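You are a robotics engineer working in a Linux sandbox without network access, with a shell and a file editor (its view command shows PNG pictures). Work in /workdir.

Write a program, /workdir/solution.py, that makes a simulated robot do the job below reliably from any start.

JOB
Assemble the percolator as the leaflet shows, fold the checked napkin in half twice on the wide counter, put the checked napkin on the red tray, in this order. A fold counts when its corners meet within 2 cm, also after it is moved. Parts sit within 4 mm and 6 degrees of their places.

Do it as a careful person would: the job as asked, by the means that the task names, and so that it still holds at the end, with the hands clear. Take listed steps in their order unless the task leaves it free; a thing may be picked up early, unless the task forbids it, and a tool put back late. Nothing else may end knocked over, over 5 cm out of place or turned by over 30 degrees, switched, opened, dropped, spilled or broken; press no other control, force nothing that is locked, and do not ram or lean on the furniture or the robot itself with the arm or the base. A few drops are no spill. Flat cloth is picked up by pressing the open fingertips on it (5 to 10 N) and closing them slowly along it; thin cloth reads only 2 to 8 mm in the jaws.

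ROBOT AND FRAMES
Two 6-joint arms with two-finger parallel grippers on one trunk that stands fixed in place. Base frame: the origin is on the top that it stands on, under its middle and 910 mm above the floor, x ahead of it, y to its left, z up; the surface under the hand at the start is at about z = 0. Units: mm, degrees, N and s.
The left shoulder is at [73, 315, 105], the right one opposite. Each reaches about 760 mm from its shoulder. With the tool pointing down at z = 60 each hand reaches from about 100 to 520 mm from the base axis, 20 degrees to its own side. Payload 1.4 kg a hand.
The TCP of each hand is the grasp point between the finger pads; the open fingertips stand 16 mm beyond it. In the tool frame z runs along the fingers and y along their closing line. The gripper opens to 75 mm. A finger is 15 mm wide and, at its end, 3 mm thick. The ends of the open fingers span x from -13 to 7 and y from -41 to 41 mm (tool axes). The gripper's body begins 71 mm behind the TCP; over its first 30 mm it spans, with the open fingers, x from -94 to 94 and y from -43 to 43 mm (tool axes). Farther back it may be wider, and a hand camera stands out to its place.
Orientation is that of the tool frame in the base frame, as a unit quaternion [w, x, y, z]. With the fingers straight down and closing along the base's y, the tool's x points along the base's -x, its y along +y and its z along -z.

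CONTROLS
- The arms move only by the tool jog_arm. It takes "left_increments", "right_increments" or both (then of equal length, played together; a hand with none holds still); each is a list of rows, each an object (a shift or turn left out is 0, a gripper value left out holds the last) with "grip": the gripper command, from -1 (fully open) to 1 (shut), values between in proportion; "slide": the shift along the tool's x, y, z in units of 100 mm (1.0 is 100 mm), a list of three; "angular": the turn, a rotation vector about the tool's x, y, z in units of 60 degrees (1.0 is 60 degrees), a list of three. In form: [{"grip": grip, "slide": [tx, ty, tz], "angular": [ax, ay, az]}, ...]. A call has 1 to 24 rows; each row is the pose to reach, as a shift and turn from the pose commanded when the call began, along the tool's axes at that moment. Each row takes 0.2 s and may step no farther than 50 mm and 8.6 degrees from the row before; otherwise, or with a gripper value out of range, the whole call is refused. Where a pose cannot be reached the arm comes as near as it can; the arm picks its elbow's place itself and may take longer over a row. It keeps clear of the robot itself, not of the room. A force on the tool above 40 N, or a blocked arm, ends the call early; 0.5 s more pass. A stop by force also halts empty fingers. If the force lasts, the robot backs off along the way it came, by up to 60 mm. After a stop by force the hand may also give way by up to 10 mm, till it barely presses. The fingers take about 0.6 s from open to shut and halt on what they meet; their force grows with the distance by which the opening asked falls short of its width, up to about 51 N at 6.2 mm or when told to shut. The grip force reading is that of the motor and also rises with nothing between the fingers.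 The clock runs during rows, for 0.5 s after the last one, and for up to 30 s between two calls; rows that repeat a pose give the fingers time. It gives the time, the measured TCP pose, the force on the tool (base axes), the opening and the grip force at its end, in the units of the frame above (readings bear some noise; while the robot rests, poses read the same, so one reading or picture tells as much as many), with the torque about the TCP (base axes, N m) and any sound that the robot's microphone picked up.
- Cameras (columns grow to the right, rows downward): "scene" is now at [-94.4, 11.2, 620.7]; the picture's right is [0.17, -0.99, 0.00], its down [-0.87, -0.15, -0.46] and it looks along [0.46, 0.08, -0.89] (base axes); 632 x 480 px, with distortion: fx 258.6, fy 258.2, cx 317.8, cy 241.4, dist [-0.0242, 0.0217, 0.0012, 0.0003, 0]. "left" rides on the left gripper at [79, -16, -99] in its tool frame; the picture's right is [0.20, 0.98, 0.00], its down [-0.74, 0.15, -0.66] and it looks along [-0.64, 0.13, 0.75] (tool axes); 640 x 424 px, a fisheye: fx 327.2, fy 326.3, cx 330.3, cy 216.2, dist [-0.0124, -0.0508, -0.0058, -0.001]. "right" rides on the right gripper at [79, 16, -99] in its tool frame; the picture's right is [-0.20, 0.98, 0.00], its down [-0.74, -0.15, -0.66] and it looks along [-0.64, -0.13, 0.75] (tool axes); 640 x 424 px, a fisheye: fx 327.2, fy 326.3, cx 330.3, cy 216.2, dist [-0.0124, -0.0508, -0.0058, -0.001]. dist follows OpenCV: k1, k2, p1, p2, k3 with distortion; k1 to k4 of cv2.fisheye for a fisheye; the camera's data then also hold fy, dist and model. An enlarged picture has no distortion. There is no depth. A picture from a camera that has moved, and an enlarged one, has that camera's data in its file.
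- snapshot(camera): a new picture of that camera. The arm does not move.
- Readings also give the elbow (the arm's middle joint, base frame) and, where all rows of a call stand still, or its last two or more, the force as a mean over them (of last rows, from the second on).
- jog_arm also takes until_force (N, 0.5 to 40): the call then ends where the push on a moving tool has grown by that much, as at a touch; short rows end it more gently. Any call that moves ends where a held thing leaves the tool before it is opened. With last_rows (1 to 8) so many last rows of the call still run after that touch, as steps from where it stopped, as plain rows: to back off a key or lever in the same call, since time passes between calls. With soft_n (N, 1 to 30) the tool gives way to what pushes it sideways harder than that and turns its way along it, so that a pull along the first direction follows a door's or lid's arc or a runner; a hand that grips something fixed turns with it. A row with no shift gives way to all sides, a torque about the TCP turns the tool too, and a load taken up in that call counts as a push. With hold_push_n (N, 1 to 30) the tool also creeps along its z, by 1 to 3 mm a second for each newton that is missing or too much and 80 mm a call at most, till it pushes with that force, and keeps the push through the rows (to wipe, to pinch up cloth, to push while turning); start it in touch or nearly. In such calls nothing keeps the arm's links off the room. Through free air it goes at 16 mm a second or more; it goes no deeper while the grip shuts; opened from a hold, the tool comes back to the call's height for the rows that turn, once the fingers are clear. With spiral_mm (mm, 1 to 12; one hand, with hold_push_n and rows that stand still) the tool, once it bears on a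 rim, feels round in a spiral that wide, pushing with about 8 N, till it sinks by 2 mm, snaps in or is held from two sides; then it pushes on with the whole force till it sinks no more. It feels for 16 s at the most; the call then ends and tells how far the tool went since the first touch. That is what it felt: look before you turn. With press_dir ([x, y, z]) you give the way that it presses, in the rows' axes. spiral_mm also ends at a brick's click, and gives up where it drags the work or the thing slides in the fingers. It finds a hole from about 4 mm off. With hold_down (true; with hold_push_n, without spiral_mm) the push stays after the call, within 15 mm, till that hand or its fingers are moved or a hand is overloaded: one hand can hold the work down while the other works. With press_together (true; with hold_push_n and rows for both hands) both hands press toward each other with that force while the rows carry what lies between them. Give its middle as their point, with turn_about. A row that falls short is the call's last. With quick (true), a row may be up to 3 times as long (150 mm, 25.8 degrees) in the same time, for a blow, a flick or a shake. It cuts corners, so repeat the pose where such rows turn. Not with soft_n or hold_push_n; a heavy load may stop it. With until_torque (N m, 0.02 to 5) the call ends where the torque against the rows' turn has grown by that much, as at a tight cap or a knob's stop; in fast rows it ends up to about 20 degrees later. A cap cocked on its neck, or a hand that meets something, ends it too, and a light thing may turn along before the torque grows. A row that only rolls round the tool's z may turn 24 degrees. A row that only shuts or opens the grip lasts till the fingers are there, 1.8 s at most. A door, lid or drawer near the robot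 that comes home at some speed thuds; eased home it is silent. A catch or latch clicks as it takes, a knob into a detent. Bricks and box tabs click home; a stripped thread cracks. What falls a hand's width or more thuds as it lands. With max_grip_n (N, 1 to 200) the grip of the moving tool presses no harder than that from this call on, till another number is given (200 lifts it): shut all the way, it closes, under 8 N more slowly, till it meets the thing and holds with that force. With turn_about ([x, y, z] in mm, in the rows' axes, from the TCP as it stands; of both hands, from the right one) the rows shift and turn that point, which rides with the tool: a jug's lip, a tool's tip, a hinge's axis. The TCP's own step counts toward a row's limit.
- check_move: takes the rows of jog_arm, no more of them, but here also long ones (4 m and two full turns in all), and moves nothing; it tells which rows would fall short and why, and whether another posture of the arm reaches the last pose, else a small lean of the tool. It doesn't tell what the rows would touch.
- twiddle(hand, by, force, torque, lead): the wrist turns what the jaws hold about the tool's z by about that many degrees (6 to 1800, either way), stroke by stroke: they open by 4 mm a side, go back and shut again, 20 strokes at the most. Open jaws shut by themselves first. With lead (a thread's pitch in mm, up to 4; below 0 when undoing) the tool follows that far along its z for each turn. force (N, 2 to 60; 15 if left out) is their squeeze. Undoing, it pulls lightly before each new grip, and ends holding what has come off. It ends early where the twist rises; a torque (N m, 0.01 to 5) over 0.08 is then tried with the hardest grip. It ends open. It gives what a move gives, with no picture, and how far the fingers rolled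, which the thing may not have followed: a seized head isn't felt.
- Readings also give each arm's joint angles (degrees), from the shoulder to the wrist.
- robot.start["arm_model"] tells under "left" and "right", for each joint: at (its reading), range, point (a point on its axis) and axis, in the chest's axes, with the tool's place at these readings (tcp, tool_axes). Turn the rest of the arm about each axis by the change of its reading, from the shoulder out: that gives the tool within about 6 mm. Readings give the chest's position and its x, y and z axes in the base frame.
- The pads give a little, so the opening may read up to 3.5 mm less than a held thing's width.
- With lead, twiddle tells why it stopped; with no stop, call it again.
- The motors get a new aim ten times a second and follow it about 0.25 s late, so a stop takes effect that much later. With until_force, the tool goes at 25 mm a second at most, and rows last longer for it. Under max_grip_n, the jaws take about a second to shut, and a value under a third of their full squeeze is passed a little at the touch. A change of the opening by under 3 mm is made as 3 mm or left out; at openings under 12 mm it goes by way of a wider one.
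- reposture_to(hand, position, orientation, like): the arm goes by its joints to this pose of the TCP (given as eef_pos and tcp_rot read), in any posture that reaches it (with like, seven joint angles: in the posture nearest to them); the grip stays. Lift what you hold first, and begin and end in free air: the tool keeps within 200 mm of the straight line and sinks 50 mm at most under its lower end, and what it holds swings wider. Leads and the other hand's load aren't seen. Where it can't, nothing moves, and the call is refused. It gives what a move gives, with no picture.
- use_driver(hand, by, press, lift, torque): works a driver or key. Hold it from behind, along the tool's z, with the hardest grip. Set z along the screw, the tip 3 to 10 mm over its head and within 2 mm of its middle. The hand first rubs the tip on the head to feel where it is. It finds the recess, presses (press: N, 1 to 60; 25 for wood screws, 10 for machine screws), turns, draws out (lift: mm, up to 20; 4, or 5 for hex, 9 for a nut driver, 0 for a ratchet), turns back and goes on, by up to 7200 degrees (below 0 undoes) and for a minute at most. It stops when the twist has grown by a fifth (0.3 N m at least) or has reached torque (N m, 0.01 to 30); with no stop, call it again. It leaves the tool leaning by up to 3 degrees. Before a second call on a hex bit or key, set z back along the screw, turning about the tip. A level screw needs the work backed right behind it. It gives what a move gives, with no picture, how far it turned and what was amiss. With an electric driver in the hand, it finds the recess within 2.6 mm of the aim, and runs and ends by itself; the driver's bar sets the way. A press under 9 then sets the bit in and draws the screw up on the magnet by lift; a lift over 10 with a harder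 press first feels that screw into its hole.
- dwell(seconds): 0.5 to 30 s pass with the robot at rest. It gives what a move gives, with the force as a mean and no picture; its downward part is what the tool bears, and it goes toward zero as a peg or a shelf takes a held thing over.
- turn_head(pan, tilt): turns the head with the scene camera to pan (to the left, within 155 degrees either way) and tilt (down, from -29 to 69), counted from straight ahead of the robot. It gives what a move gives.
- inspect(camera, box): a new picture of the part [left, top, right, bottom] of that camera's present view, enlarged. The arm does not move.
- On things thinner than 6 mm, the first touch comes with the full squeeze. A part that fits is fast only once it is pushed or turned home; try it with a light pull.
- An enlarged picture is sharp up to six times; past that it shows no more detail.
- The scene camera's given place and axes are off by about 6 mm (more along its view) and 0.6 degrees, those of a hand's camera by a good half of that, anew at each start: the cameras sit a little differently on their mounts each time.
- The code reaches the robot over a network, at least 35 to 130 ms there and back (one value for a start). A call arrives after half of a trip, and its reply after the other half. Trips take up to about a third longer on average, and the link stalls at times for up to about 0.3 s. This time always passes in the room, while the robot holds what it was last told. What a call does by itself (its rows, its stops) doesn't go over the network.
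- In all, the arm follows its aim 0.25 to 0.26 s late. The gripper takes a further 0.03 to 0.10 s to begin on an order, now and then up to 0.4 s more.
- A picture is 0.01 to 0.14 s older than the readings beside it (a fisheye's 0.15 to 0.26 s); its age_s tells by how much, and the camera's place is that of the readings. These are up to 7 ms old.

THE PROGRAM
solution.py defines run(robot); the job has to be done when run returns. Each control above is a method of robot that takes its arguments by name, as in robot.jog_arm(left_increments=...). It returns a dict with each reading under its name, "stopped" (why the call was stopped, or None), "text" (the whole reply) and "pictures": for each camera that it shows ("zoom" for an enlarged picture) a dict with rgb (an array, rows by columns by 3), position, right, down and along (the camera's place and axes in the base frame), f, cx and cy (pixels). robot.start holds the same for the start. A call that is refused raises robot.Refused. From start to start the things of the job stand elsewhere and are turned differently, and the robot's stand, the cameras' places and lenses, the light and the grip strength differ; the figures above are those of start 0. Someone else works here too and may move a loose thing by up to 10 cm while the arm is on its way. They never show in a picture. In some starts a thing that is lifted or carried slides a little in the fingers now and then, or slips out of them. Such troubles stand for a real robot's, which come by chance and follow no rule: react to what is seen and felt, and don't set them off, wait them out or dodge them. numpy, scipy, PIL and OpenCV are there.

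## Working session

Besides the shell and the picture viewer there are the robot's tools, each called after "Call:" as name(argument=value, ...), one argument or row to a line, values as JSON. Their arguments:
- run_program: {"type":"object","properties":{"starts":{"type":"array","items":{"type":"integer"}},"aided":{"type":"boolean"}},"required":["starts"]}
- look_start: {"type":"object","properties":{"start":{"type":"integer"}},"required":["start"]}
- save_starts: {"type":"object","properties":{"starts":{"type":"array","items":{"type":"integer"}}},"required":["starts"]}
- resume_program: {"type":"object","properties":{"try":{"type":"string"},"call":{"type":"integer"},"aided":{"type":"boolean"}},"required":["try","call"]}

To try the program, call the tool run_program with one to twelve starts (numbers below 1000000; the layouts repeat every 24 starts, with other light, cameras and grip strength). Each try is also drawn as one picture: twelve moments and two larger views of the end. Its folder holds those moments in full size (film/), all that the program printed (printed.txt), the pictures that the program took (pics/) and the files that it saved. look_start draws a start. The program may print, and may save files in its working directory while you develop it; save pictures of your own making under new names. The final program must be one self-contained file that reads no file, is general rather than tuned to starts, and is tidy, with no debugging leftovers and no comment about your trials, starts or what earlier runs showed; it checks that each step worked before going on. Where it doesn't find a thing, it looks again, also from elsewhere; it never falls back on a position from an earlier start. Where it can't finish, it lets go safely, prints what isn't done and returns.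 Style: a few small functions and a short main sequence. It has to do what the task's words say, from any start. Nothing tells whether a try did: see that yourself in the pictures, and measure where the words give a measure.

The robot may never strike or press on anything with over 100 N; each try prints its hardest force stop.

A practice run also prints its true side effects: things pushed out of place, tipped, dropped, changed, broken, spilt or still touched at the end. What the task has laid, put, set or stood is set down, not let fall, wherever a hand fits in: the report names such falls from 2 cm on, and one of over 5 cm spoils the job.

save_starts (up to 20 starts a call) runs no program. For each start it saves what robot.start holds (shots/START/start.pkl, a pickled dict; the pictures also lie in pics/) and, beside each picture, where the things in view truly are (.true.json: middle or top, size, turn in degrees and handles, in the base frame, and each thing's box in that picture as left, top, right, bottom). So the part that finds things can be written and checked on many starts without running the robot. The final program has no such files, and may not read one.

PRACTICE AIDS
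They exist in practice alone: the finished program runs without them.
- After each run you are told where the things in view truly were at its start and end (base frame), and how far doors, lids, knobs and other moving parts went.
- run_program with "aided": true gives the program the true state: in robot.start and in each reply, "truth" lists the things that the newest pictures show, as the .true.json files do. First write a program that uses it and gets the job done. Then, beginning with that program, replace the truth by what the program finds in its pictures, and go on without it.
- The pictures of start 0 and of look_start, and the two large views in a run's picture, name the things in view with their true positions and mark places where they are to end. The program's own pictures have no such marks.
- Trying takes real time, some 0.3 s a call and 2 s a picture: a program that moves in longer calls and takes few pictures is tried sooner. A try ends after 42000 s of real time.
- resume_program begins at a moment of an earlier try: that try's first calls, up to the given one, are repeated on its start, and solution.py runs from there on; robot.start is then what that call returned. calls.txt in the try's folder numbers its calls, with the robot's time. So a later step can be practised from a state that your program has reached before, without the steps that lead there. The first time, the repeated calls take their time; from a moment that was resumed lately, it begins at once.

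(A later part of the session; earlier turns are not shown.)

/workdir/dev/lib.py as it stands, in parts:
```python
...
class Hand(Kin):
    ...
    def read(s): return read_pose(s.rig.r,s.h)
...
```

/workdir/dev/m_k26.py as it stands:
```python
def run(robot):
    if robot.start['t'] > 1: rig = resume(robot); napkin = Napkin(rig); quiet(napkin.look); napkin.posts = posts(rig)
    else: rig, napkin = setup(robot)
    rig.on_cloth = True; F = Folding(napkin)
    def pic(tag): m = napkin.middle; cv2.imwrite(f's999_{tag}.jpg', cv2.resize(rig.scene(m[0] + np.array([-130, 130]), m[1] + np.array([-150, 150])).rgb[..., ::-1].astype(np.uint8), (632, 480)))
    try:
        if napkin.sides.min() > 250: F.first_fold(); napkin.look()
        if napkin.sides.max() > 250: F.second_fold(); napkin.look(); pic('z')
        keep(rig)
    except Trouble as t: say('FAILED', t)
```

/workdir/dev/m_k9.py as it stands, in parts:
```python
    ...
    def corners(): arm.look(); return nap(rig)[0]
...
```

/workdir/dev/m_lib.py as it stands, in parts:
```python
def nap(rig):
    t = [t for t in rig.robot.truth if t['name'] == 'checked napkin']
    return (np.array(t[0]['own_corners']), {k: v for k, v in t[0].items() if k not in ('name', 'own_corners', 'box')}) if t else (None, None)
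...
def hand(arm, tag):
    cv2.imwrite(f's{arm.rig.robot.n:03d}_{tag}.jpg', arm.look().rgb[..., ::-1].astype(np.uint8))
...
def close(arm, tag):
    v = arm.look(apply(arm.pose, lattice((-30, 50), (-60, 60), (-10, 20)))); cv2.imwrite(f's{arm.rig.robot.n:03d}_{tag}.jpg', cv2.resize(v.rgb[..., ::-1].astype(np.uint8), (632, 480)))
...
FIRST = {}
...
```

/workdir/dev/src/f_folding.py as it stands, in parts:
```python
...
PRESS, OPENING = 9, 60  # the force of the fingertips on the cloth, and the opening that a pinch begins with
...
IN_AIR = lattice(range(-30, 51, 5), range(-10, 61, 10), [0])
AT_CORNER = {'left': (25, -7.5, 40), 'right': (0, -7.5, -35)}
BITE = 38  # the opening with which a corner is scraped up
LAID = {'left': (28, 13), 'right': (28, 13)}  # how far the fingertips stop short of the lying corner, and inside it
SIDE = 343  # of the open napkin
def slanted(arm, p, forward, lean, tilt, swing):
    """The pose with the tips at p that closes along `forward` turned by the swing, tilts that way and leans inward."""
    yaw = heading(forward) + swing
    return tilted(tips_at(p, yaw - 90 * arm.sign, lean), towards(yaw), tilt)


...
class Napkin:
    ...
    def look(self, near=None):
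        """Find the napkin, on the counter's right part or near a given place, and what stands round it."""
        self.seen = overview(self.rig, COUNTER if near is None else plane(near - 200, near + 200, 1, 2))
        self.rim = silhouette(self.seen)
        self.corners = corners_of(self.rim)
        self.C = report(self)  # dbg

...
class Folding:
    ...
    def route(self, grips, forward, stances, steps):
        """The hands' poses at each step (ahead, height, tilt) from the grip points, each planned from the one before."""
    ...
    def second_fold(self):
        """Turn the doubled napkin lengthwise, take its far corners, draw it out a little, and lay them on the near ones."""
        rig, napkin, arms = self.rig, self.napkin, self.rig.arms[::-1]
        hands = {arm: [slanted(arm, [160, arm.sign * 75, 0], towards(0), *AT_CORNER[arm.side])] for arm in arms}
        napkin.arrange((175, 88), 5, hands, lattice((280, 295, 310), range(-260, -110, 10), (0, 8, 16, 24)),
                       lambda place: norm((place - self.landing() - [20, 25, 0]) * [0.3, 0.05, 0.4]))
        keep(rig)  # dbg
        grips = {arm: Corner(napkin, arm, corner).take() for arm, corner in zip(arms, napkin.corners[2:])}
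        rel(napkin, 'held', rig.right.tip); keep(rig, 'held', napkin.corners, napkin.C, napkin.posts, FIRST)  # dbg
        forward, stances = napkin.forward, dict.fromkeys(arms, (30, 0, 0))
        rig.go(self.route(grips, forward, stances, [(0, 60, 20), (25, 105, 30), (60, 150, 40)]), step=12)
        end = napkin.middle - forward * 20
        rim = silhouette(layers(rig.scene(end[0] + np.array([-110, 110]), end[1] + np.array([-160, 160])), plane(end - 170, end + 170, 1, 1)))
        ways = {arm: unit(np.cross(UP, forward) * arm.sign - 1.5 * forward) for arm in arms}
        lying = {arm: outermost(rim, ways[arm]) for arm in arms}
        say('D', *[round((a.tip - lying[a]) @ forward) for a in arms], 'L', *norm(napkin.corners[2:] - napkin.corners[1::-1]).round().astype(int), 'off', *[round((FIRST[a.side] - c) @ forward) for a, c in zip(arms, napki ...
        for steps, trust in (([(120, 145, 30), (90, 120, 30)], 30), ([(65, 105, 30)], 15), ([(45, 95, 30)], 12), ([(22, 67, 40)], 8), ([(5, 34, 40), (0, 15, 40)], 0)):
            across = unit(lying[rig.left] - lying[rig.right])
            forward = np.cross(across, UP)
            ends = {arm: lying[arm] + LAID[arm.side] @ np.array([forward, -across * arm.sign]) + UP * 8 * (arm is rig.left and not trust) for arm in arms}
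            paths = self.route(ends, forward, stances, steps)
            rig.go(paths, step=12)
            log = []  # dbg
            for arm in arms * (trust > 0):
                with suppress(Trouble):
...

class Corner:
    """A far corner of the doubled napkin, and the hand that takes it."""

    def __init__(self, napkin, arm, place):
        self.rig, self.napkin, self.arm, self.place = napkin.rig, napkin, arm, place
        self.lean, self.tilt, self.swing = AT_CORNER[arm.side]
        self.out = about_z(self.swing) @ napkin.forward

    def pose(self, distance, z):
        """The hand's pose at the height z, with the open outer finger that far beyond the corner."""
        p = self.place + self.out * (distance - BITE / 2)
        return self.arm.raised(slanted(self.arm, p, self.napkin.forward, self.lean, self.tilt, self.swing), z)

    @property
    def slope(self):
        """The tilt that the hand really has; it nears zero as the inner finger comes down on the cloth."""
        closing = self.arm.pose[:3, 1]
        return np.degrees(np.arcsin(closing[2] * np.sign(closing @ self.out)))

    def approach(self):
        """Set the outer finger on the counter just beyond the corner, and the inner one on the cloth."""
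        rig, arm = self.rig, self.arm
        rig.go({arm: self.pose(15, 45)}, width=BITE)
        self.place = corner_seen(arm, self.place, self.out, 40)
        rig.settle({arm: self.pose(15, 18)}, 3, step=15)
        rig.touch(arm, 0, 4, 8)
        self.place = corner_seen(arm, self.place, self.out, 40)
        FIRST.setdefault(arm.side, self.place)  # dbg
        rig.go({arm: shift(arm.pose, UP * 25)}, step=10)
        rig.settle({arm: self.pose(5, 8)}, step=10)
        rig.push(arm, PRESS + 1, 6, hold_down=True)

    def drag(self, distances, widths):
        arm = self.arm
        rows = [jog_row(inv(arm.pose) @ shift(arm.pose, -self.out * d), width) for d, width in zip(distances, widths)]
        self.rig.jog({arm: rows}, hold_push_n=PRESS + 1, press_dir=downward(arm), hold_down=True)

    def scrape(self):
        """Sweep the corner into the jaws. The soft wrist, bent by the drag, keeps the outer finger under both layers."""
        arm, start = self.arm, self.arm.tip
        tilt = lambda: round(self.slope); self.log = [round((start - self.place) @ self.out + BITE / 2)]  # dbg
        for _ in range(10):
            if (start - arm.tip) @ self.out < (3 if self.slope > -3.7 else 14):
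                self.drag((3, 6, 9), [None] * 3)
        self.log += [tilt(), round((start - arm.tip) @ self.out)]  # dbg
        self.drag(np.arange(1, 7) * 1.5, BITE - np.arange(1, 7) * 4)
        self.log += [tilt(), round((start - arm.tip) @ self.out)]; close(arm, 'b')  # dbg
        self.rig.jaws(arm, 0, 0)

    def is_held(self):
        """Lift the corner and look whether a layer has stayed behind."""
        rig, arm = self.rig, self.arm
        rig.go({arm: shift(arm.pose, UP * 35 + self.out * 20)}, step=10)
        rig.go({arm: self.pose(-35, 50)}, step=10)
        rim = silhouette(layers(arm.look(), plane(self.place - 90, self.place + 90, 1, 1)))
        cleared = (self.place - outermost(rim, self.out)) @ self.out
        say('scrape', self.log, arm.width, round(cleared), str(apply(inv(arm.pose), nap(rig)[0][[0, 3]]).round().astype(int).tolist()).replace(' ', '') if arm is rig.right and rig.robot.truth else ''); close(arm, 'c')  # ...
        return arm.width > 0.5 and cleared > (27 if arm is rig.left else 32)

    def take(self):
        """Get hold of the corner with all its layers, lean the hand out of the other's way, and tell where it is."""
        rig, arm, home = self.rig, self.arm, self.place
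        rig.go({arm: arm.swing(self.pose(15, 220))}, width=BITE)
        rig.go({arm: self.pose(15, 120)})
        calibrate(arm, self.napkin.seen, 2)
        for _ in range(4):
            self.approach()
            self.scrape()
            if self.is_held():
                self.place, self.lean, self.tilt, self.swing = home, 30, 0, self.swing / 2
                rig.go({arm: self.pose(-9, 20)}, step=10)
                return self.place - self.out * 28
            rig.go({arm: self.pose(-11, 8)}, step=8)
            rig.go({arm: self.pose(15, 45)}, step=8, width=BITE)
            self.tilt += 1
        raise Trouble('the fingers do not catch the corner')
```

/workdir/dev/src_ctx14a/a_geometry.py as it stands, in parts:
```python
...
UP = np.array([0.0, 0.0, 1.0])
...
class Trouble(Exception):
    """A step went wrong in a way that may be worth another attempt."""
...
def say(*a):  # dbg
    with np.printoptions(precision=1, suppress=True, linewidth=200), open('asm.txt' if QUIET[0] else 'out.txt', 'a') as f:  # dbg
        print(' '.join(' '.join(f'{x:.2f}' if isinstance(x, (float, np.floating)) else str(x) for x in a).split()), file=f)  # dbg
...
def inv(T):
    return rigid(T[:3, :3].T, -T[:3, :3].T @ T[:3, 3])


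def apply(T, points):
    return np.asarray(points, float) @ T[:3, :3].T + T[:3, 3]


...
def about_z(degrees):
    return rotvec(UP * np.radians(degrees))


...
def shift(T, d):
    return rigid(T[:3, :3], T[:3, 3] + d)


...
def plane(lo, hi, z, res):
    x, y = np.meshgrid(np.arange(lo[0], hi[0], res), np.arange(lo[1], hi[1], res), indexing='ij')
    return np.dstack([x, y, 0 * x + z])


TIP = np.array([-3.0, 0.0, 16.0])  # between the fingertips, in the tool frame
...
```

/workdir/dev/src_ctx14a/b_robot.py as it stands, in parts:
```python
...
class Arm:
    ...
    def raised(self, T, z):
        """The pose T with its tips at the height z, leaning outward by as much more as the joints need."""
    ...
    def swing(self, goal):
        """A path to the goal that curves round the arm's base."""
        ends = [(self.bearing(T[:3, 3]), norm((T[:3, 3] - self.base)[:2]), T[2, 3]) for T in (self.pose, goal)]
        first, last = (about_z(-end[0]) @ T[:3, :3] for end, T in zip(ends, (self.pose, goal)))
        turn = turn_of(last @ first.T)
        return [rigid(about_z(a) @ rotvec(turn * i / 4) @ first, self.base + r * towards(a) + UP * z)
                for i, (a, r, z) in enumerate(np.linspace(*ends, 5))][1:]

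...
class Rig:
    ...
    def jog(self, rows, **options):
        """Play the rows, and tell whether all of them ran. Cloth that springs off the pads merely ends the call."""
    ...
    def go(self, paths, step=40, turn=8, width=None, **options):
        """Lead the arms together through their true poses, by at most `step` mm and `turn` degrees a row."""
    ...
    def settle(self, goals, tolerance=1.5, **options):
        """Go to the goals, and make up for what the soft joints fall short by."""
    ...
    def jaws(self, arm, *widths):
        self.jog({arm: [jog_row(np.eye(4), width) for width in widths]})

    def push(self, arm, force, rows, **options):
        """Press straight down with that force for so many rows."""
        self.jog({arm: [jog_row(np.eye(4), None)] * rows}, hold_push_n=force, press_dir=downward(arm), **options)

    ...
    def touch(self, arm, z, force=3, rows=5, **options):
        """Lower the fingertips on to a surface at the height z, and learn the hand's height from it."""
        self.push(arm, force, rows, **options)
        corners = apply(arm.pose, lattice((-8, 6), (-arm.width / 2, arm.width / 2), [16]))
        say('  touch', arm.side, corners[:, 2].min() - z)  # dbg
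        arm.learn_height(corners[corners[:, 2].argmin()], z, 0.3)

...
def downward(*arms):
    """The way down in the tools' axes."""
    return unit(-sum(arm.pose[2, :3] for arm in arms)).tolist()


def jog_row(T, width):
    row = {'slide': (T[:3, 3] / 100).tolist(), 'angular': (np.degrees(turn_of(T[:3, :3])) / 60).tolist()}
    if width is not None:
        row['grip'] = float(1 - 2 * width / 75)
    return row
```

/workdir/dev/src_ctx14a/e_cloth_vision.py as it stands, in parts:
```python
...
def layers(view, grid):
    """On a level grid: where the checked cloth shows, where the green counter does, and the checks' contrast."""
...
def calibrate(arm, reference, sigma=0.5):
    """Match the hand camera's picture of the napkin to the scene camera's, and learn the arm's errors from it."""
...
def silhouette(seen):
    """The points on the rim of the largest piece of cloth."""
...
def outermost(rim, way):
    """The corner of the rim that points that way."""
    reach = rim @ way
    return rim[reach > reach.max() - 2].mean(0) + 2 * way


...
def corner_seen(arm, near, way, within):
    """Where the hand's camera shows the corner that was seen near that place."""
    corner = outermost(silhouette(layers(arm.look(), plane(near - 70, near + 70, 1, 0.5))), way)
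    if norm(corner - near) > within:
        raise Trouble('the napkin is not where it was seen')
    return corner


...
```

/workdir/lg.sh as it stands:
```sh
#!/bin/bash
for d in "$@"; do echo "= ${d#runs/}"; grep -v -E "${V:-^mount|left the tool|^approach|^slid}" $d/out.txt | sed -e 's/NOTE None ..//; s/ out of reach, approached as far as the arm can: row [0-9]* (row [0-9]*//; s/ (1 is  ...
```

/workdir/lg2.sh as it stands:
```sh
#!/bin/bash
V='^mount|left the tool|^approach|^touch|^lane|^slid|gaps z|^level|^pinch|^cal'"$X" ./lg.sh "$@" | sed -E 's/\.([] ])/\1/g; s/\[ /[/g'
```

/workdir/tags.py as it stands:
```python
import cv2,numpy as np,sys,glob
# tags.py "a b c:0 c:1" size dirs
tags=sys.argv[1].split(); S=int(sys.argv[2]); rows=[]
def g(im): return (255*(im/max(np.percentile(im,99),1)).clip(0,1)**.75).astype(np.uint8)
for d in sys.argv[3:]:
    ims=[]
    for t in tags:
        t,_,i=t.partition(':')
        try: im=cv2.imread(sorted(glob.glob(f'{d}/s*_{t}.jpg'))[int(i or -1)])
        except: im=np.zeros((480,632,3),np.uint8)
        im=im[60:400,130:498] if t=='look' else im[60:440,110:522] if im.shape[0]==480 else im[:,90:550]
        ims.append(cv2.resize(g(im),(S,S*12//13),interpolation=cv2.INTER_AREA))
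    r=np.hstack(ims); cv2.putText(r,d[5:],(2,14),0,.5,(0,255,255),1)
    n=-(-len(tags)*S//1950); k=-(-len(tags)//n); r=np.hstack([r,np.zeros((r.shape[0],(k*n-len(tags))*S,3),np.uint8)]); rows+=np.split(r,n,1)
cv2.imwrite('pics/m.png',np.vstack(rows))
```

View /workdir/pics/m.png

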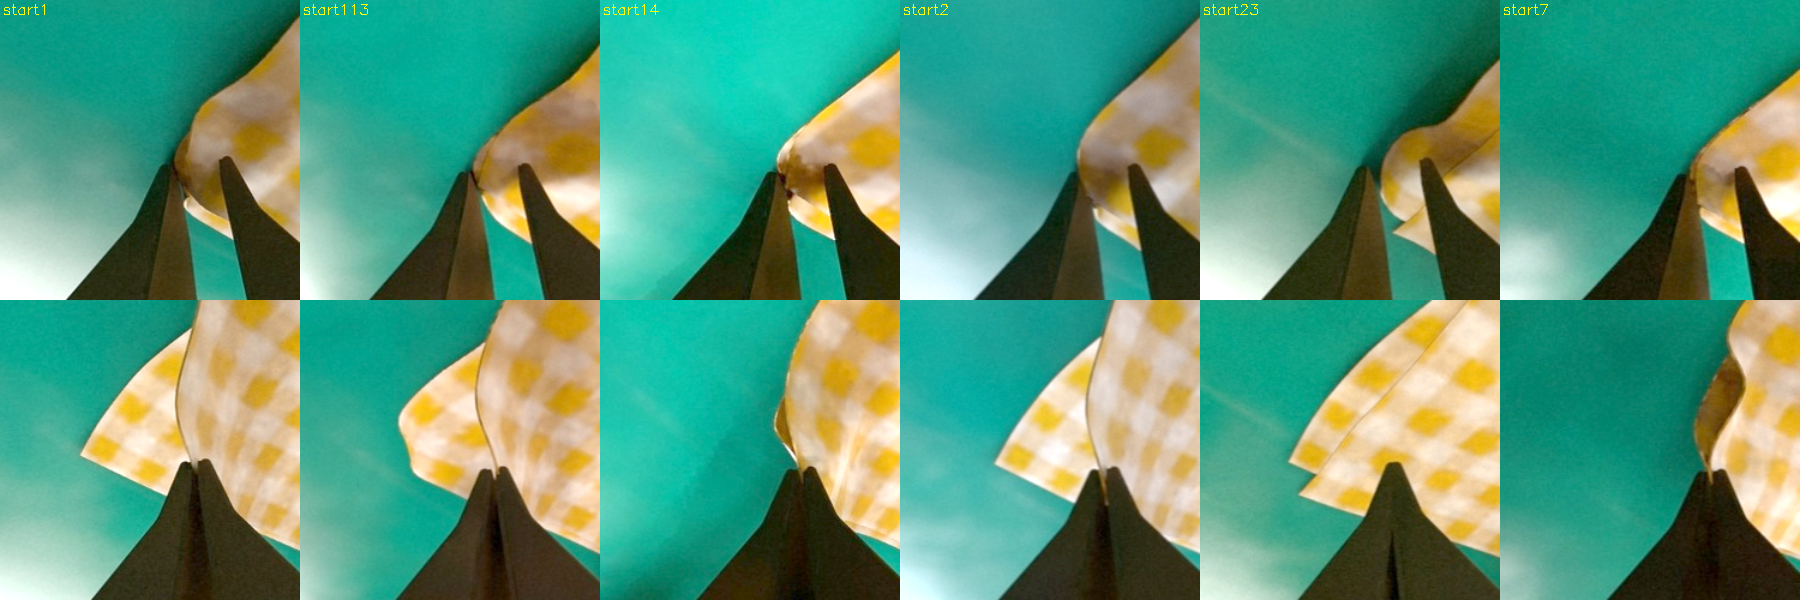

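```bash
cd /workdir && python3 - <<'E'
p='dev/src/f_folding.py'; s=open(p).read()
s=s.replace('''AT_CORNER = {'left': (25, -7.5, 40), 'right': (0, -7.5, -35)}
BITE = 38  # the opening with which a corner is scraped up
LAID = {'left': (28, 13), 'right': (28, 13)}''','''AT_CORNER = {'left': (25, -7.5, 40), 'right': (0, -7.5, -85)}
BITES = {'left': (38, 0), 'right': (46, 22)}  # the opening that scrapes a corner up, and how far from the end it does so
LAID = {'left': (28, 13), 'right': (28, 30)}''')
a=s.index('class Corner:')
s=s[:a]+'''class Corner:
    """A far corner of the doubled napkin, and the hand that takes it."""

    def __init__(self, napkin, arm, place):
        self.rig, self.napkin, self.arm, self.place = napkin.rig, napkin, arm, place
        self.stance, (self.bite, self.inset) = np.array(AT_CORNER[arm.side]), BITES[arm.side]
        self.out, self.diagonal = (about_z(angle) @ napkin.forward for angle in (self.stance[2], 45 * arm.sign))

    def pose(self, distance, z):
        """The hand's pose at the height z, with the open outer finger that far beyond the cloth."""
        p = self.place - self.napkin.forward * self.inset + self.out * (distance - self.bite / 2)
        return self.arm.raised(slanted(self.arm, p, self.napkin.forward, *self.stance), z)

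    @property
    def slope(self):
        """The tilt that the hand really has; it nears zero as the inner finger comes down on the cloth."""
        closing = self.arm.pose[:3, 1]
        return np.degrees(np.arcsin(closing[2] * np.sign(closing @ self.out)))

    def approach(self):
        """Set the outer finger on the counter just beyond the corner, and the inner one on the cloth."""
        rig, arm = self.rig, self.arm
        rig.go({arm: self.pose(15, 45)}, width=self.bite)
        self.place = corner_seen(arm, self.place, self.diagonal, 40)
        rig.settle({arm: self.pose(self.bite / 2, 18)}, 3, step=15)
        rig.touch(arm, 0, 4, 8)
        self.place = corner_seen(arm, self.place, self.diagonal, 40)
        FIRST.setdefault(arm.side, self.place)  # dbg
        rig.go({arm: shift(arm.pose, UP * 25)}, step=10)
        rig.settle({arm: self.pose(5, 8)}, step=10)
        rig.push(arm, PRESS + 1, 6, hold_down=True)
        close(arm, 'a')  # dbg

    def drag(self, distances, widths):
        arm = self.arm
        rows = [jog_row(inv(arm.pose) @ shift(arm.pose, -self.out * d), width) for d, width in zip(distances, widths)]
        self.rig.jog({arm: rows}, hold_push_n=PRESS + 1, press_dir=downward(arm), hold_down=True)

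    def scrape(self):
        """Sweep the corner into the jaws. The soft wrist, bent by the drag, keeps the outer finger under both layers."""
        arm, start, steps = self.arm, self.arm.tip, np.arange(1, (self.bite - 10) // 4)
        tilt = lambda: round(self.slope); self.log = []  # dbg
        for _ in range(10):
            if (start - arm.tip) @ self.out < (3 if self.slope > -3.7 else 14):
                self.drag((3, 6, 9), [None] * 3)
        self.log += [tilt(), round((start - arm.tip) @ self.out)]  # dbg
        self.drag(steps * 1.5, self.bite - steps * 4)
        self.log += [tilt(), round((start - arm.tip) @ self.out)]; close(arm, 'b')  # dbg
        self.rig.jaws(arm, 0, 0)

    def holding(self, depth, z, lean):
        """The pose of the hand, turned half way to closing forward, that holds the corner that much farther in."""
        p = apply(self.pose(10 - self.bite / 2, z), TIP) - self.diagonal * depth
        return self.arm.raised(slanted(self.arm, p, self.napkin.forward, lean, 0, 25 * self.arm.sign), z)

    def is_held(self):
        """Lift the corner and look whether a layer has stayed behind."""
        rig, arm = self.rig, self.arm
        rig.go({arm: shift(arm.pose, UP * 35 + self.out * 20)}, step=10)
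        rig.go({arm: self.holding(25, 50, self.stance[0])}, step=10)
        rim = silhouette(layers(arm.look(), plane(self.place - 90, self.place + 90, 1, 1)))
        cleared = (self.place - outermost(rim, self.diagonal)) @ self.diagonal
        close(arm, 'c'); say('scrape', self.log, arm.width, round(cleared), str(apply(inv(arm.pose), nap(rig)[0][[0, 3]]).round().astype(int).tolist()).replace(' ', '') if arm is rig.right and rig.robot.truth else '')  # dbg
        return arm.width > 0.5 and cleared > 27

    def take(self):
        """Get hold of the corner with all its layers, lean the hand out of the other's way, and tell where it is."""
        rig, arm, home = self.rig, self.arm, self.place
        rig.go({arm: arm.swing(self.pose(15, 220))}, width=self.bite)
        rig.go({arm: self.pose(15, 120)})
        calibrate(arm, self.napkin.seen, 2)
        for _ in range(4):
            self.approach()
            self.scrape()
            if self.is_held():
                self.place = home
                rig.go({arm: self.holding(0, 20, 30)}, step=10)
                return apply(self.holding(0, 0, 30), TIP)
            rig.go({arm: self.pose(8 - self.bite / 2, 8)}, step=8)
            rig.go({arm: self.pose(15, 45)}, step=8, width=self.bite)
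            self.stance[1] += 1
        raise Trouble('the fingers do not catch the corner')

'''
open(p,'w').write(s)
E
python3 dev/build.py dev/m_k26.py
```

```text
1561 lines
```

Call:
resume_program(
  try="103_start113",
  call=122,
  aided=true,
)

```text
start 113: the program ran to its end; ended at 314 s after 156 calls; force stops 0; side effects: gingham napkin is still touched; picture: runs/111_start113/film.png
truly, at the start (base frame, mm): percolator middle [354.0, 130.0, 58.0], turned -171.0 degrees; pump stem middle [406.0, 272.0, 56.0], turned -91.0 degrees; coil spring middle [351.0, 337.0, 12.0], turned -91.0 degrees; coffee strainer middle [414.0, 398.0, 22.0], turned -91.0 degrees; spreader disc middle [282.0, 400.0, 10.0], turned -91.0 degrees; percolator lid middle [288.0, 276.0, 24.0], turned -91.0 degrees; checked napkin middle [415.0, -180.0, 0.0], its own corners [[209.0, -39.0, 1.0], [275.0, -375.0, 1.0], [612.0, -316.0, 1.0], [545.0, 21.0, 1.0]], 100% lying open; wide counter top [400.0, 70.0, 0.0], turned -90.0 degrees; red tray top [347.0, 333.0, 4.0], turned -91.0 degrees; red tray middle [347.0, 333.0, 6.0], turned -91.0 degrees; microwave door middle [481.0, -493.0, 144.0], turned to 0.0 degrees (shut 0.0, open 100.0); microwave time dial middle [236.0, -468.0, 149.0], turned to 0.0 degrees (shut 0.0, open 330.0); microwave stop button middle [258.0, -477.0, 47.0], slid to -0.0 (shut 0.0, open 2.0); microwave start button middle [214.0, -477.0, 47.0], slid to -0.0 (shut 0.0, open 2.0); percolator leaflet middle [708.0, 161.0, 133.0], turned -84.0 degrees; microwave turntable middle [472.0, -663.0, 49.0], turned to 0.0 degrees (shut 0.0, open 90.0)
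truly, at the end (base frame, mm): percolator middle [354.0, 130.0, 58.0], turned -171.0 degrees; pump stem middle [406.0, 272.0, 56.0], turned -91.0 degrees; coil spring middle [351.0, 337.0, 12.0], turned -91.0 degrees; coffee strainer middle [414.0, 398.0, 22.0], turned -91.0 degrees; spreader disc middle [282.0, 400.0, 10.0], turned -91.0 degrees; percolator lid middle [288.0, 276.0, 24.0], turned -91.0 degrees; checked napkin middle [319.0, -162.0, 4.0], its own corners [[437.0, -209.0, 40.0], [156.0, -227.0, 1.0], [153.0, -224.0, 2.0], [430.0, -224.0, 53.0]], 45% lying open; wide counter top [400.0, 70.0, 0.0], turned -90.0 degrees; red tray top [347.0, 333.0, 4.0], turned -91.0 degrees; microwave door middle [481.0, -493.0, 144.0], turned to 0.0 degrees (shut 0.0, open 100.0); microwave stop button middle [258.0, -477.0, 47.0], slid to -0.0 (shut 0.0, open 2.0); microwave time dial middle [236.0, -468.0, 149.0], turned to 0.0 degrees (shut 0.0, open 330.0); percolator leaflet middle [708.0, 161.0, 133.0], turned -84.0 degrees; back bar stool seat middle [873.0, -118.0, -181.0], turned to 0.0 degrees (shut -90.0, open 90.0)
truly, parts that move: microwave door turns from 0 (shut) to 100 (open) degrees: 0 at the start, 0 to 0 on the way, 0 at the end; microwave time dial turns from 0 (shut) to 330 (open) degrees: 0 at the start, 0 to 0 on the way, 0 at the end; microwave stop button slides from 0 (shut) to 2 (open) mm: -0 at the start, -0 to -0 on the way, -0 at the end; microwave start button slides from 0 (shut) to 2 (open) mm: -0 at the start, -0 to -0 on the way, -0 at the end; microwave turntable turns from 0 (shut) to 90 (open) degrees: 0 at the start, 0 to 0 on the way, 0 at the end; back bar stool seat turns from -90 (shut) to 90 (open) degrees: 0 at the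 start, 0 to 0 on the way, 0 at the end
```

```bash
cd /workdir && X='|^arr' ./lg2.sh runs/111*; python3 tags.py "a:0 b:0 c:0 b c t:1 g:0 g:1 l z" 380 runs/111*
```

```text
= 111_start113
scrape [-3, 7, -6, 39] 2.10 56 [[-10,-1,7],[-2,-1,-13]]
left hand: the arm would meet the robot's body; short by 1.0 mm and 0.0 degrees)"]
scrape [-3, 4, -2, 5] 1.80 11
left hand: the arm would meet the robot's body; short by 2.0 mm and 0.0 degrees)"]
scrape [-3, 2, -3, 2] 1.40 1
left hand: the arm would meet the other arm; short by 6.0 mm and 2.0 degrees)']
scrape [2, 1, 2, 4] 1.80 4
left hand: the arm would meet the other arm; short by 6.0 mm and 2.0 degrees)']
scrape [2, 0, 1, 1] 1.80 -9
left hand: the arm would meet the other arm; short by 8.0 mm and 2.0 degrees)']
FAILED the fingers do not catch the corner
```

View /workdir/pics/m.png

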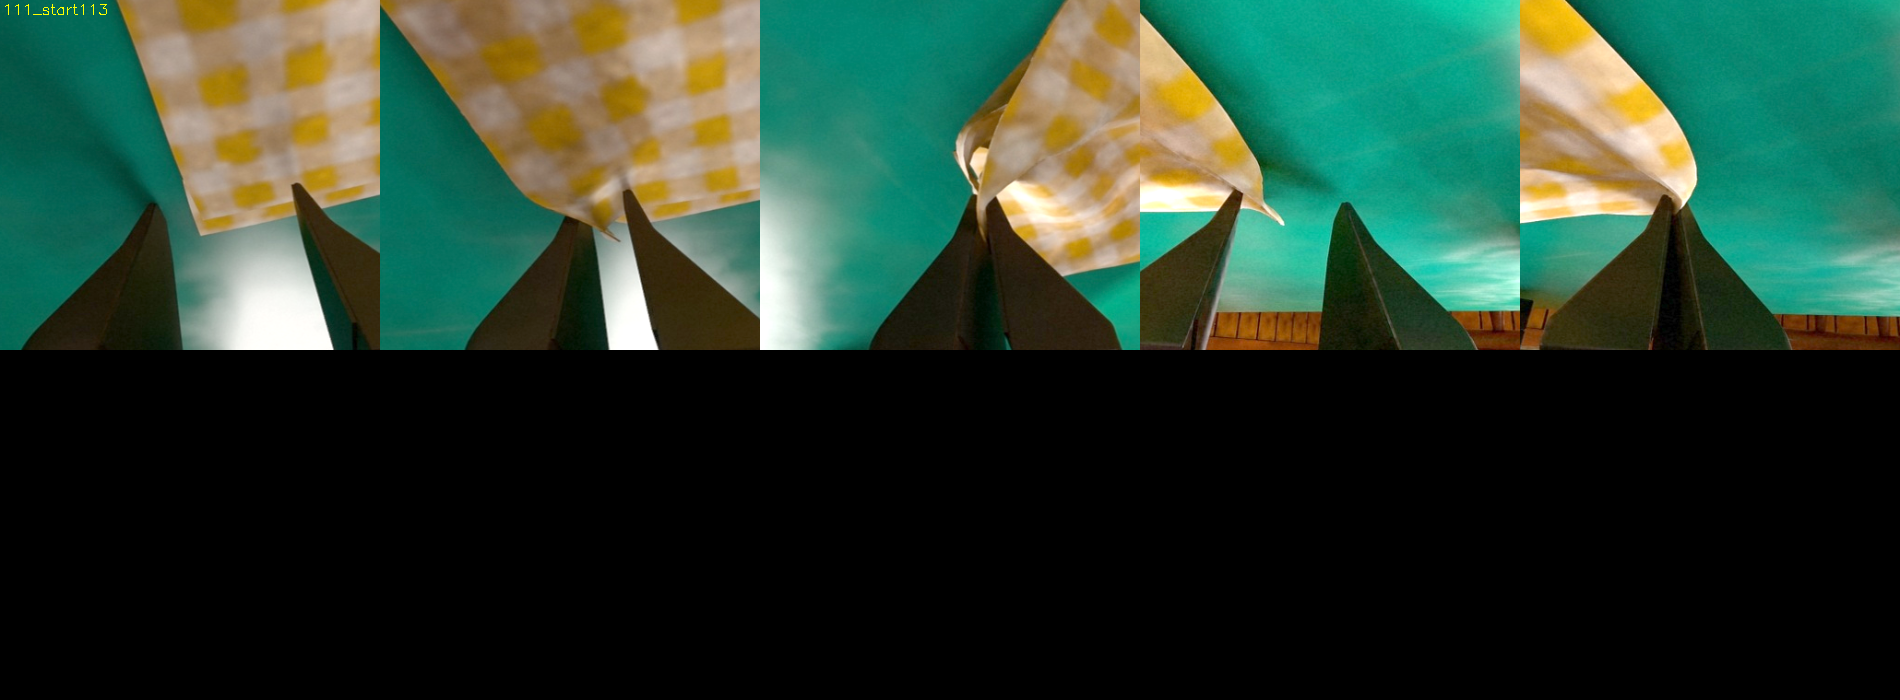

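```bash
cd /workdir; grep -n -E 'touch|NOTE' runs/111*/out.txt | cut -c1-170 | head -8; cat dev/calls.py | head -20
```

```text
2:touch right 0.30
5:touch left 2.44
6:NOTE None ["left hand out of reach, approached as far as the arm can: row 1 (row 1: the arm would meet the robot's body; short by 1.0 mm and 0.0 degrees)"]
8:touch left -0.04
9:NOTE None ["left hand out of reach, approached as far as the arm can: row 1 (row 1: the arm would meet the robot's body; short by 2.0 mm and 0.0 degrees)"]
10:NOTE None ["left hand out of reach, approached as far as the arm can: row 1 (row 1: the arm would meet the robot's body; short by 2.0 mm and 0.0 degrees)"]
11:NOTE None ["left hand out of reach, approached as far as the arm can: row 1 (row 1: the arm would meet the robot's body; short by 2.0 mm and 0.0 degrees)"]
12:NOTE None ["left hand out of reach, approached as far as the arm can: row 1 (row 1: the arm would meet the robot's body; short by 3.0 mm and 0.0 degrees)"]
import pickle,sys
L=pickle.load(open(sys.argv[1]+'/log.pkl','rb')); a,b=(int(sys.argv[2]),int(sys.argv[3])) if len(sys.argv)>2 else (1,999)
std=('t:','left_','right_','chest','head','left joints','right joints')
for i,(n,kw,r) in enumerate(L):
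    if i<a or i>b or 't' not in r: continue
    hs=[h for h in ('left','right') if h+'_increments' in kw] or ['left','right']
    print(i,n[:3],r['t'],{k:(len(v) if 'incr' in k else v) for k,v in kw.items()},*[(h[0],r[h+'_eef_pos'],r[h+'_width'],r[h+'_gripper_force'],r[h+'_force']) for h in hs],[l for l in r['text'].split('\n') if not l.startswith(std)])
```

```bash
cd /workdir && sed -i 's/rig.go({arm: self.holding(0, 20, 30)}, step=10)/rig.go({arm: self.holding(0, 20, 38 - 8 * arm.sign)}, step=10)/; s/dict.fromkeys(arms, (30, 0, 0))/{arm: (38 - 8 * arm.sign, 0, 0) for arm in arms}/' dev/src/f_folding.py && python3 dev/build.py dev/m_k26.py
```

```text
1561 lines
```

Call:
resume_program(
  try="103_start113",
  call=122,
  aided=true,
)

```text
start 113: the program ran to its end; ended at 273 s after 85 calls; force stops 0; side effects: none; picture: runs/112_start113/film.png
truly, at the start (base frame, mm): percolator middle [354.0, 130.0, 58.0], turned -171.0 degrees; pump stem middle [406.0, 272.0, 56.0], turned -91.0 degrees; coil spring middle [351.0, 337.0, 12.0], turned -91.0 degrees; coffee strainer middle [414.0, 398.0, 22.0], turned -91.0 degrees; spreader disc middle [282.0, 400.0, 10.0], turned -91.0 degrees; percolator lid middle [288.0, 276.0, 24.0], turned -91.0 degrees; checked napkin middle [415.0, -180.0, 0.0], its own corners [[209.0, -39.0, 1.0], [275.0, -375.0, 1.0], [612.0, -316.0, 1.0], [545.0, 21.0, 1.0]], 100% lying open; wide counter top [400.0, 70.0, 0.0], turned -90.0 degrees; red tray top [347.0, 333.0, 4.0], turned -91.0 degrees; red tray middle [347.0, 333.0, 6.0], turned -91.0 degrees; microwave door middle [481.0, -493.0, 144.0], turned to 0.0 degrees (shut 0.0, open 100.0); microwave time dial middle [236.0, -468.0, 149.0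], turned to 0.0 degrees (shut 0.0, open 330.0); microwave stop button middle [258.0, -477.0, 47.0], slid to -0.0 (shut 0.0, open 2.0); microwave start button middle [214.0, -477.0, 47.0], slid to -0.0 (shut 0.0, open 2.0); percolator leaflet middle [708.0, 161.0, 133.0], turned -84.0 degrees; microwave turntable middle [472.0, -663.0, 49.0], turned to 0.0 degrees (shut 0.0, open 90.0)
truly, at the end (base frame, mm): percolator middle [354.0, 130.0, 58.0], turned -171.0 degrees; pump stem middle [406.0, 272.0, 56.0], turned -91.0 degrees; coil spring middle [351.0, 337.0, 12.0], turned -91.0 degrees; coffee strainer middle [414.0, 398.0, 22.0], turned -91.0 degrees; spreader disc middle [282.0, 400.0, 10.0], turned -91.0 degrees; percolator lid middle [288.0, 276.0, 24.0], turned -91.0 degrees; checked napkin middle [311.0, -154.0, 6.0], its own corners [[352.0, -216.0, 10.0], [274.0, -258.0, 1.0], [264.0, -257.0, 1.0], [319.0, -216.0, 8.0]], 24% lying open; wide counter top [400.0, 70.0, 0.0], turned -90.0 degrees; red tray top [347.0, 333.0, 4.0], turned -91.0 degrees; microwave time dial middle [236.0, -468.0, 149.0], turned to 0.0 degrees (shut 0.0, open 330.0); microwave door middle [481.0, -493.0, 144.0], turned to 0.0 degrees (shut 0.0, open 100.0); microwave stop button middle [258.0, -477.0, 47.0], slid to -0.0 (shut 0.0, open 2.0); red tray middle [347.0, 333.0, 6.0], turned -91.0 degrees; microwave start button middle [214.0, -477.0, 47.0], slid to -0.0 (shut 0.0, open 2.0); glass dish middle [425.0, -678.0, 296.0], turned 180.0 degrees
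truly, parts that move: microwave door turns from 0 (shut) to 100 (open) degrees: 0 at the start, 0 to 0 on the way, 0 at the end; microwave time dial turns from 0 (shut) to 330 (open) degrees: 0 at the start, 0 to 0 on the way, 0 at the end; microwave stop button slides from 0 (shut) to 2 (open) mm: -0 at the start, -0 to -0 on the way, -0 at the end; microwave start button slides from 0 (shut) to 2 (open) mm: -0 at the start, -0 to -0 on the way, -0 at the end; microwave turntable turns from 0 (shut) to 90 (open) degrees: 0 at the start, 0 to 0 on the way, 0 at the end
```

```bash
cd /workdir && X='|^arr' ./lg2.sh runs/112*; python3 tags.py "b c t:0 t:2 g:0 g:1 l z" 380 runs/112*
```

```text
= 112_start113
scrape [-3, 3, -4, 23] 1.80 45 [[-9,0,17],[6,1,15]]
scrape [-3, 4, -5, 31] 2.40 49
held [[21,42,29],[25,30,19],[316,-10,0],[325,-5,1]] [22 37 25] # 55
D 235 236 L 354 336 off 4 7 z 144 145
lay 11[[6,3],[-26,14]] 20[[0,0],[0,4]] 19[[1,0],[-2,-1]] 20[[2,3],[1,-2]]
len 149 129 75
down [[179,52,16],[170,40,10],[182,2,0],[192,4,0]] [171 44 18] # 80
look [316 -161] 11 [150 174] gaps 89 97 33 10 62 69 [[53,11],[-32,-15],[-41,-12],[20,17]] z 26 # 84
```

View /workdir/pics/m.png

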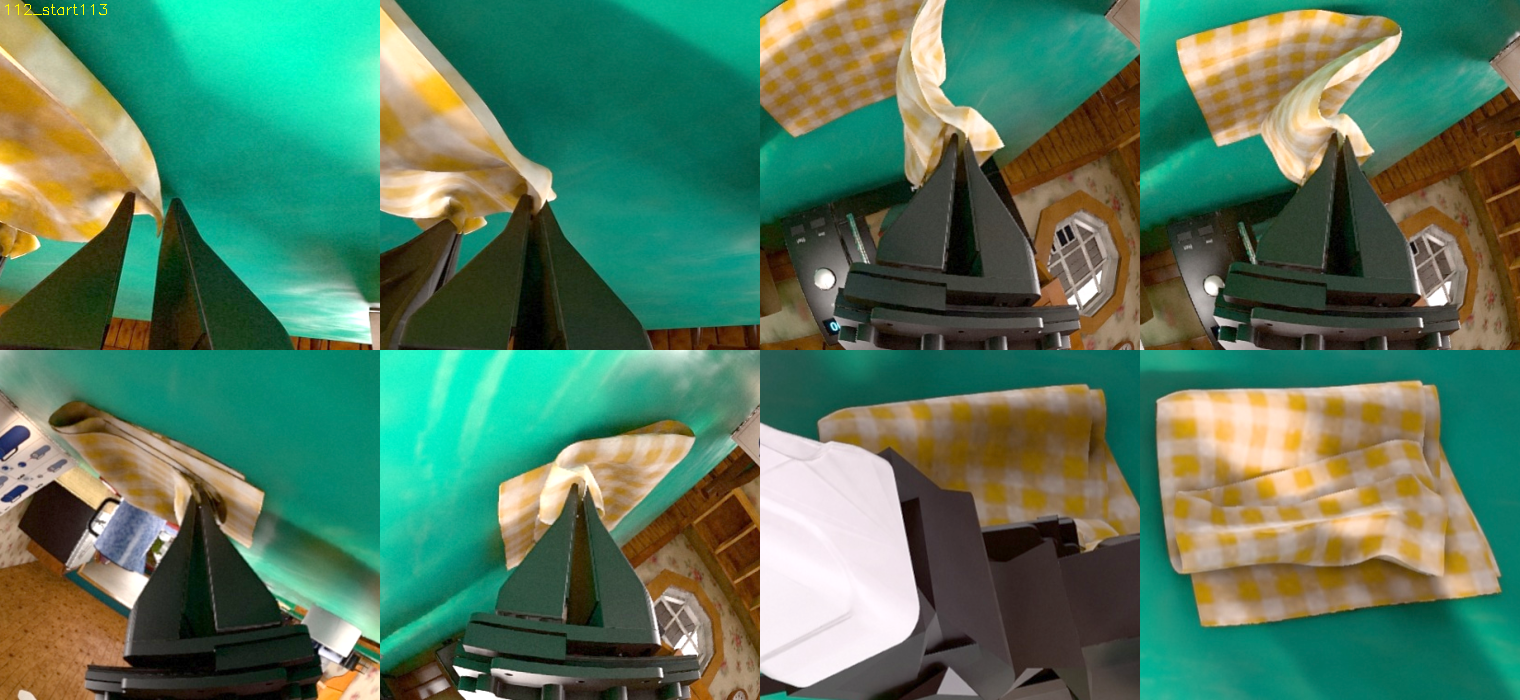

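```bash
cd /workdir && python3 - <<'E'
p='dev/src/f_folding.py'; s=open(p).read()
s=s.replace("'right': (46, 22)}","'right': (46, 14)}").replace("'right': (28, 30)}","'right': (20, 30)}")
s=s.replace('''        rig.go(self.route(grips, forward, stances, [(0, 60, 20), (25, 105, 30), (60, 150, 40)]), step=12)
''','''        hand(rig.left, 'p')  # dbg
        rig.go(self.route(grips, forward, stances, [(-30, 40, 40), (-60, 60, 60)]), step=12)
        hand(rig.left, 'p')  # dbg
        rig.go(self.route(grips, forward, stances, [(-50, 105, 60), (0, 140, 60), (60, 150, 50)]), step=12)
        hand(rig.left, 'p')  # dbg
''')
s=s.replace("([(120, 145, 30), (90, 120, 30)], 30), ([(65, 105, 30)], 15), ([(45, 95, 30)], 12)","([(120, 145, 40), (90, 120, 40)], 35), ([(65, 105, 40)], 15), ([(45, 95, 40)], 12)")
open(p,'w').write(s)
E
python3 dev/build.py dev/m_k26.py
```

```text
1565 lines
```

Call:
resume_program(
  try="103_start113",
  call=122,
  aided=true,
)

```text
start 113: the program ran to its end; ended at 314 s after 128 calls; force stops 0; side effects: gingham napkin is still touched; picture: runs/113_start113/film.png
truly, at the start (base frame, mm): percolator middle [354.0, 130.0, 58.0], turned -171.0 degrees; pump stem middle [406.0, 272.0, 56.0], turned -91.0 degrees; coil spring middle [351.0, 337.0, 12.0], turned -91.0 degrees; coffee strainer middle [414.0, 398.0, 22.0], turned -91.0 degrees; spreader disc middle [282.0, 400.0, 10.0], turned -91.0 degrees; percolator lid middle [288.0, 276.0, 24.0], turned -91.0 degrees; checked napkin middle [415.0, -180.0, 0.0], its own corners [[209.0, -39.0, 1.0], [275.0, -375.0, 1.0], [612.0, -316.0, 1.0], [545.0, 21.0, 1.0]], 100% lying open; wide counter top [400.0, 70.0, 0.0], turned -90.0 degrees; red tray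 top [347.0, 333.0, 4.0], turned -91.0 degrees; red tray middle [347.0, 333.0, 6.0], turned -91.0 degrees; microwave door middle [481.0, -493.0, 144.0], turned to 0.0 degrees (shut 0.0, open 100.0); microwave time dial middle [236.0, -468.0, 149.0], turned to 0.0 degrees (shut 0.0, open 330.0); microwave stop button middle [258.0, -477.0, 47.0], slid to -0.0 (shut 0.0, open 2.0); microwave start button middle [214.0, -477.0, 47.0], slid to -0.0 (shut 0.0, open 2.0); percolator leaflet middle [708.0, 161.0, 133.0], turned -84.0 degrees; microwave turntable middle [472.0, -663.0, 49.0], turned to 0.0 degrees (shut 0.0, open 90.0)
truly, at the end (base frame, mm): percolator middle [354.0, 130.0, 58.0], turned -171.0 degrees; pump stem middle [406.0, 272.0, 56.0], turned -91.0 degrees; coffee strainer middle [414.0, 398.0, 22.0], turned -91.0 degrees; spreader disc middle [282.0, 400.0, 10.0], turned -91.0 degrees; percolator lid middle [288.0, 276.0, 24.0], turned -91.0 degrees; checked napkin middle [302.0, -166.0, 4.0], its own corners [[448.0, -200.0, 36.0], [155.0, -265.0, 1.0], [149.0, -263.0, 2.0], [457.0, -180.0, 24.0]], 46% lying open; wide counter top [400.0, 70.0, 0.0], turned -90.0 degrees; microwave door middle [481.0, -493.0, 144.0], turned to 0.0 degrees (shut 0.0, open 100.0); microwave stop button middle [258.0, -477.0, 47.0], slid to -0.0 (shut 0.0, open 2.0); percolator leaflet middle [708.0, 161.0, 133.0], turned -84.0 degrees; microwave time dial middle [236.0, -468.0, 149.0], turned to 0.0 degrees (shut 0.0, open 330.0); microwave start button middle [214.0, -477.0, 47.0], slid to -0.0 (shut 0.0, open 2.0); red tray middle [347.0, 333.0, 6.0], turned -91.0 degrees
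truly, parts that move: microwave door turns from 0 (shut) to 100 (open) degrees: 0 at the start, 0 to 0 on the way, 0 at the end; microwave time dial turns from 0 (shut) to 330 (open) degrees: 0 at the start, 0 to 0 on the way, 0 at the end; microwave stop button slides from 0 (shut) to 2 (open) mm: -0 at the start, -0 to -0 on the way, -0 at the end; microwave start button slides from 0 (shut) to 2 (open) mm: -0 at the start, -0 to -0 on the way, -0 at the end; microwave turntable turns from 0 (shut) to 90 (open) degrees: 0 at the start, 0 to 0 on the way, 0 at the end; back bar stool seat turns from -90 (shut) to 90 (open) degrees: 0 at the start, 0 to 0 on the way, 0 at the end
```

```bash
cd /workdir && X='|^arr' ./lg2.sh runs/113*; python3 tags.py "b:0 c:0 p:0 p:1 p:2 t:0 t:2 g:0 g:1 z" 380 runs/113*
```

```text
= 113_start113
scrape [-3, 8, -6, 34] 1.80 43 [[4,1,4],[3,9,17]]
scrape [-2, 3, -5, 24] 1.40 7
scrape [-3, 3, -4, 12] 2.10 2
scrape [-3, 4, -4, 14] 1.40 -20
scrape [-2, 9, -4, 32] 1.80 27
FAILED the fingers do not catch the corner
```

```bash
cd /workdir && python3 tags.py "b:0 c:0 a:1 b:1 c:1 a:2 b:2 c:2" 400 runs/113*
```

```text
(no output)
```

View /workdir/pics/m.png

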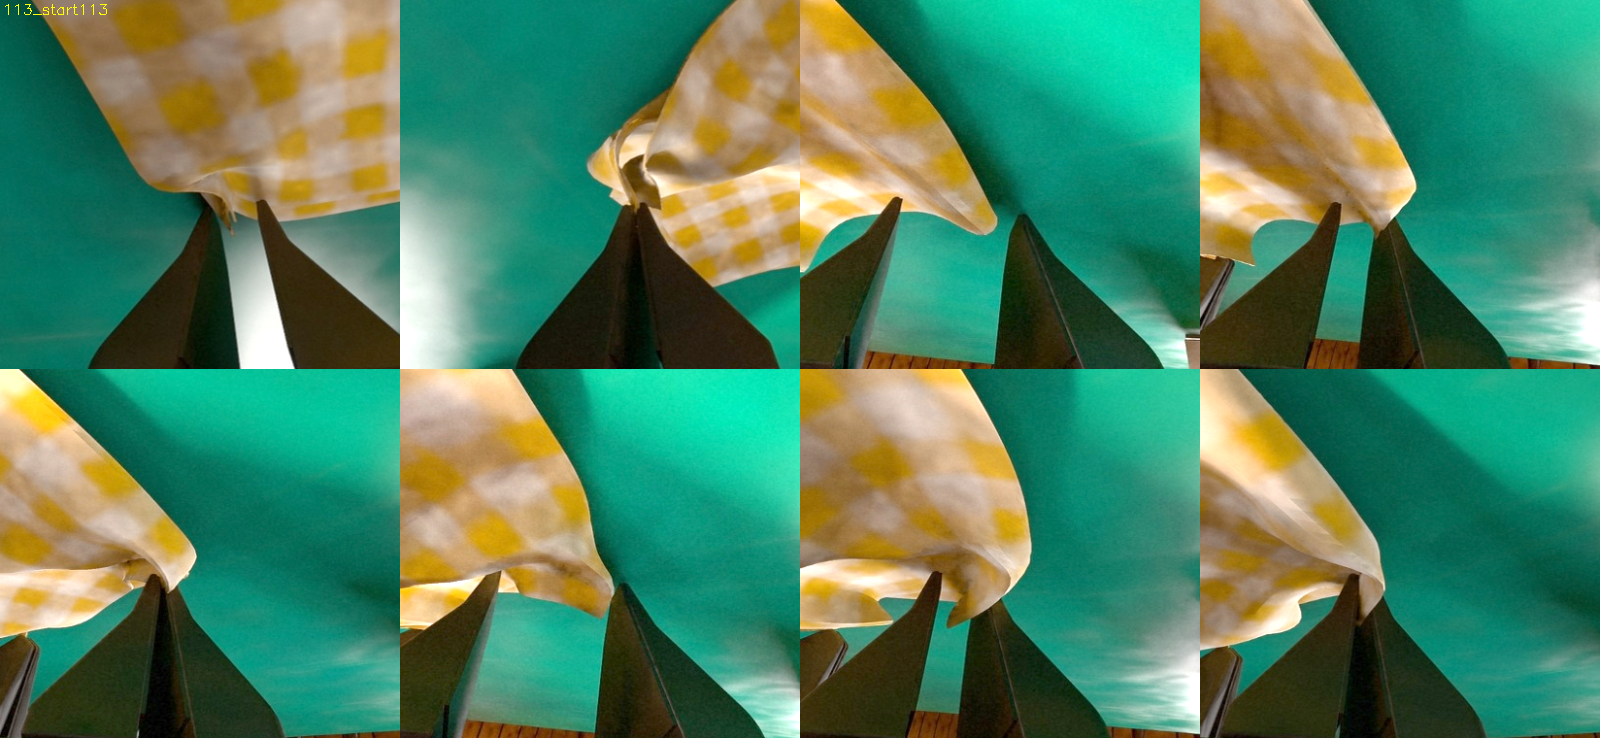

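```bash
cd /workdir && python3 - <<'E'
p='dev/src/f_folding.py'; s=open(p).read()
a=s.index('    def holding(')
s=s[:a]+'''    def has_left(self):
        """Whether the hand's camera shows bare counter where the lifted corner lay."""
        spot = self.place - self.diagonal * 30
        seen = layers(self.arm.look(), plane(spot - 15, spot + 15, 1, 1))
        say('left', seen.counter.mean(), seen.cloth.mean())  # dbg
        return seen.cloth.mean() < 0.25

    def take(self):
        """Get hold of the corner, lean the hand out of the other's way, and tell where it is."""
        rig, arm = self.rig, self.arm
        rig.go({arm: arm.swing(self.pose(15, 220))}, width=self.bite)
        rig.go({arm: self.pose(15, 120)})
        calibrate(arm, self.napkin.seen, 2)
        for _ in range(4):
            self.approach()
            self.scrape()
            rig.go({arm: shift(arm.pose, UP * 30 + self.out * 20)}, step=10)
            close(arm, 'c'); say('scrape', self.log, arm.width, str(apply(inv(arm.pose), nap(rig)[0][[0, 3]]).round().astype(int).tolist()).replace(' ', '') if arm is rig.right and rig.robot.truth else '')  # dbg
            if arm.width > 0.5:
                self.stance[1] = -45 if self.inset else 0
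                rig.go({arm: self.pose(8 - self.bite / 2, 12)}, step=10)
                return apply(self.pose(8 - self.bite / 2, 0), TIP)
            rig.go({arm: self.pose(15, 45)}, step=8, width=self.bite)
        raise Trouble('the fingers do not catch the corner')

'''
s=s.replace('''        grips = {arm: Corner(napkin, arm, corner).take() for arm, corner in zip(arms, napkin.corners[2:])}
''','''        corners = [Corner(napkin, arm, corner) for arm, corner in zip(arms, napkin.corners[2:])]
        grips = {corner.arm: corner.take() for corner in corners}
''')
s=s.replace('''[(-30, 40, 40), (-60, 60, 60)]), step=12)
''','''[(-20, 35, 20), (-55, 60, 50)]), step=12)
        corners[0].has_left()
''')
open(p,'w').write(s)
E
python3 dev/build.py dev/m_k26.py
```

```text
1559 lines
```

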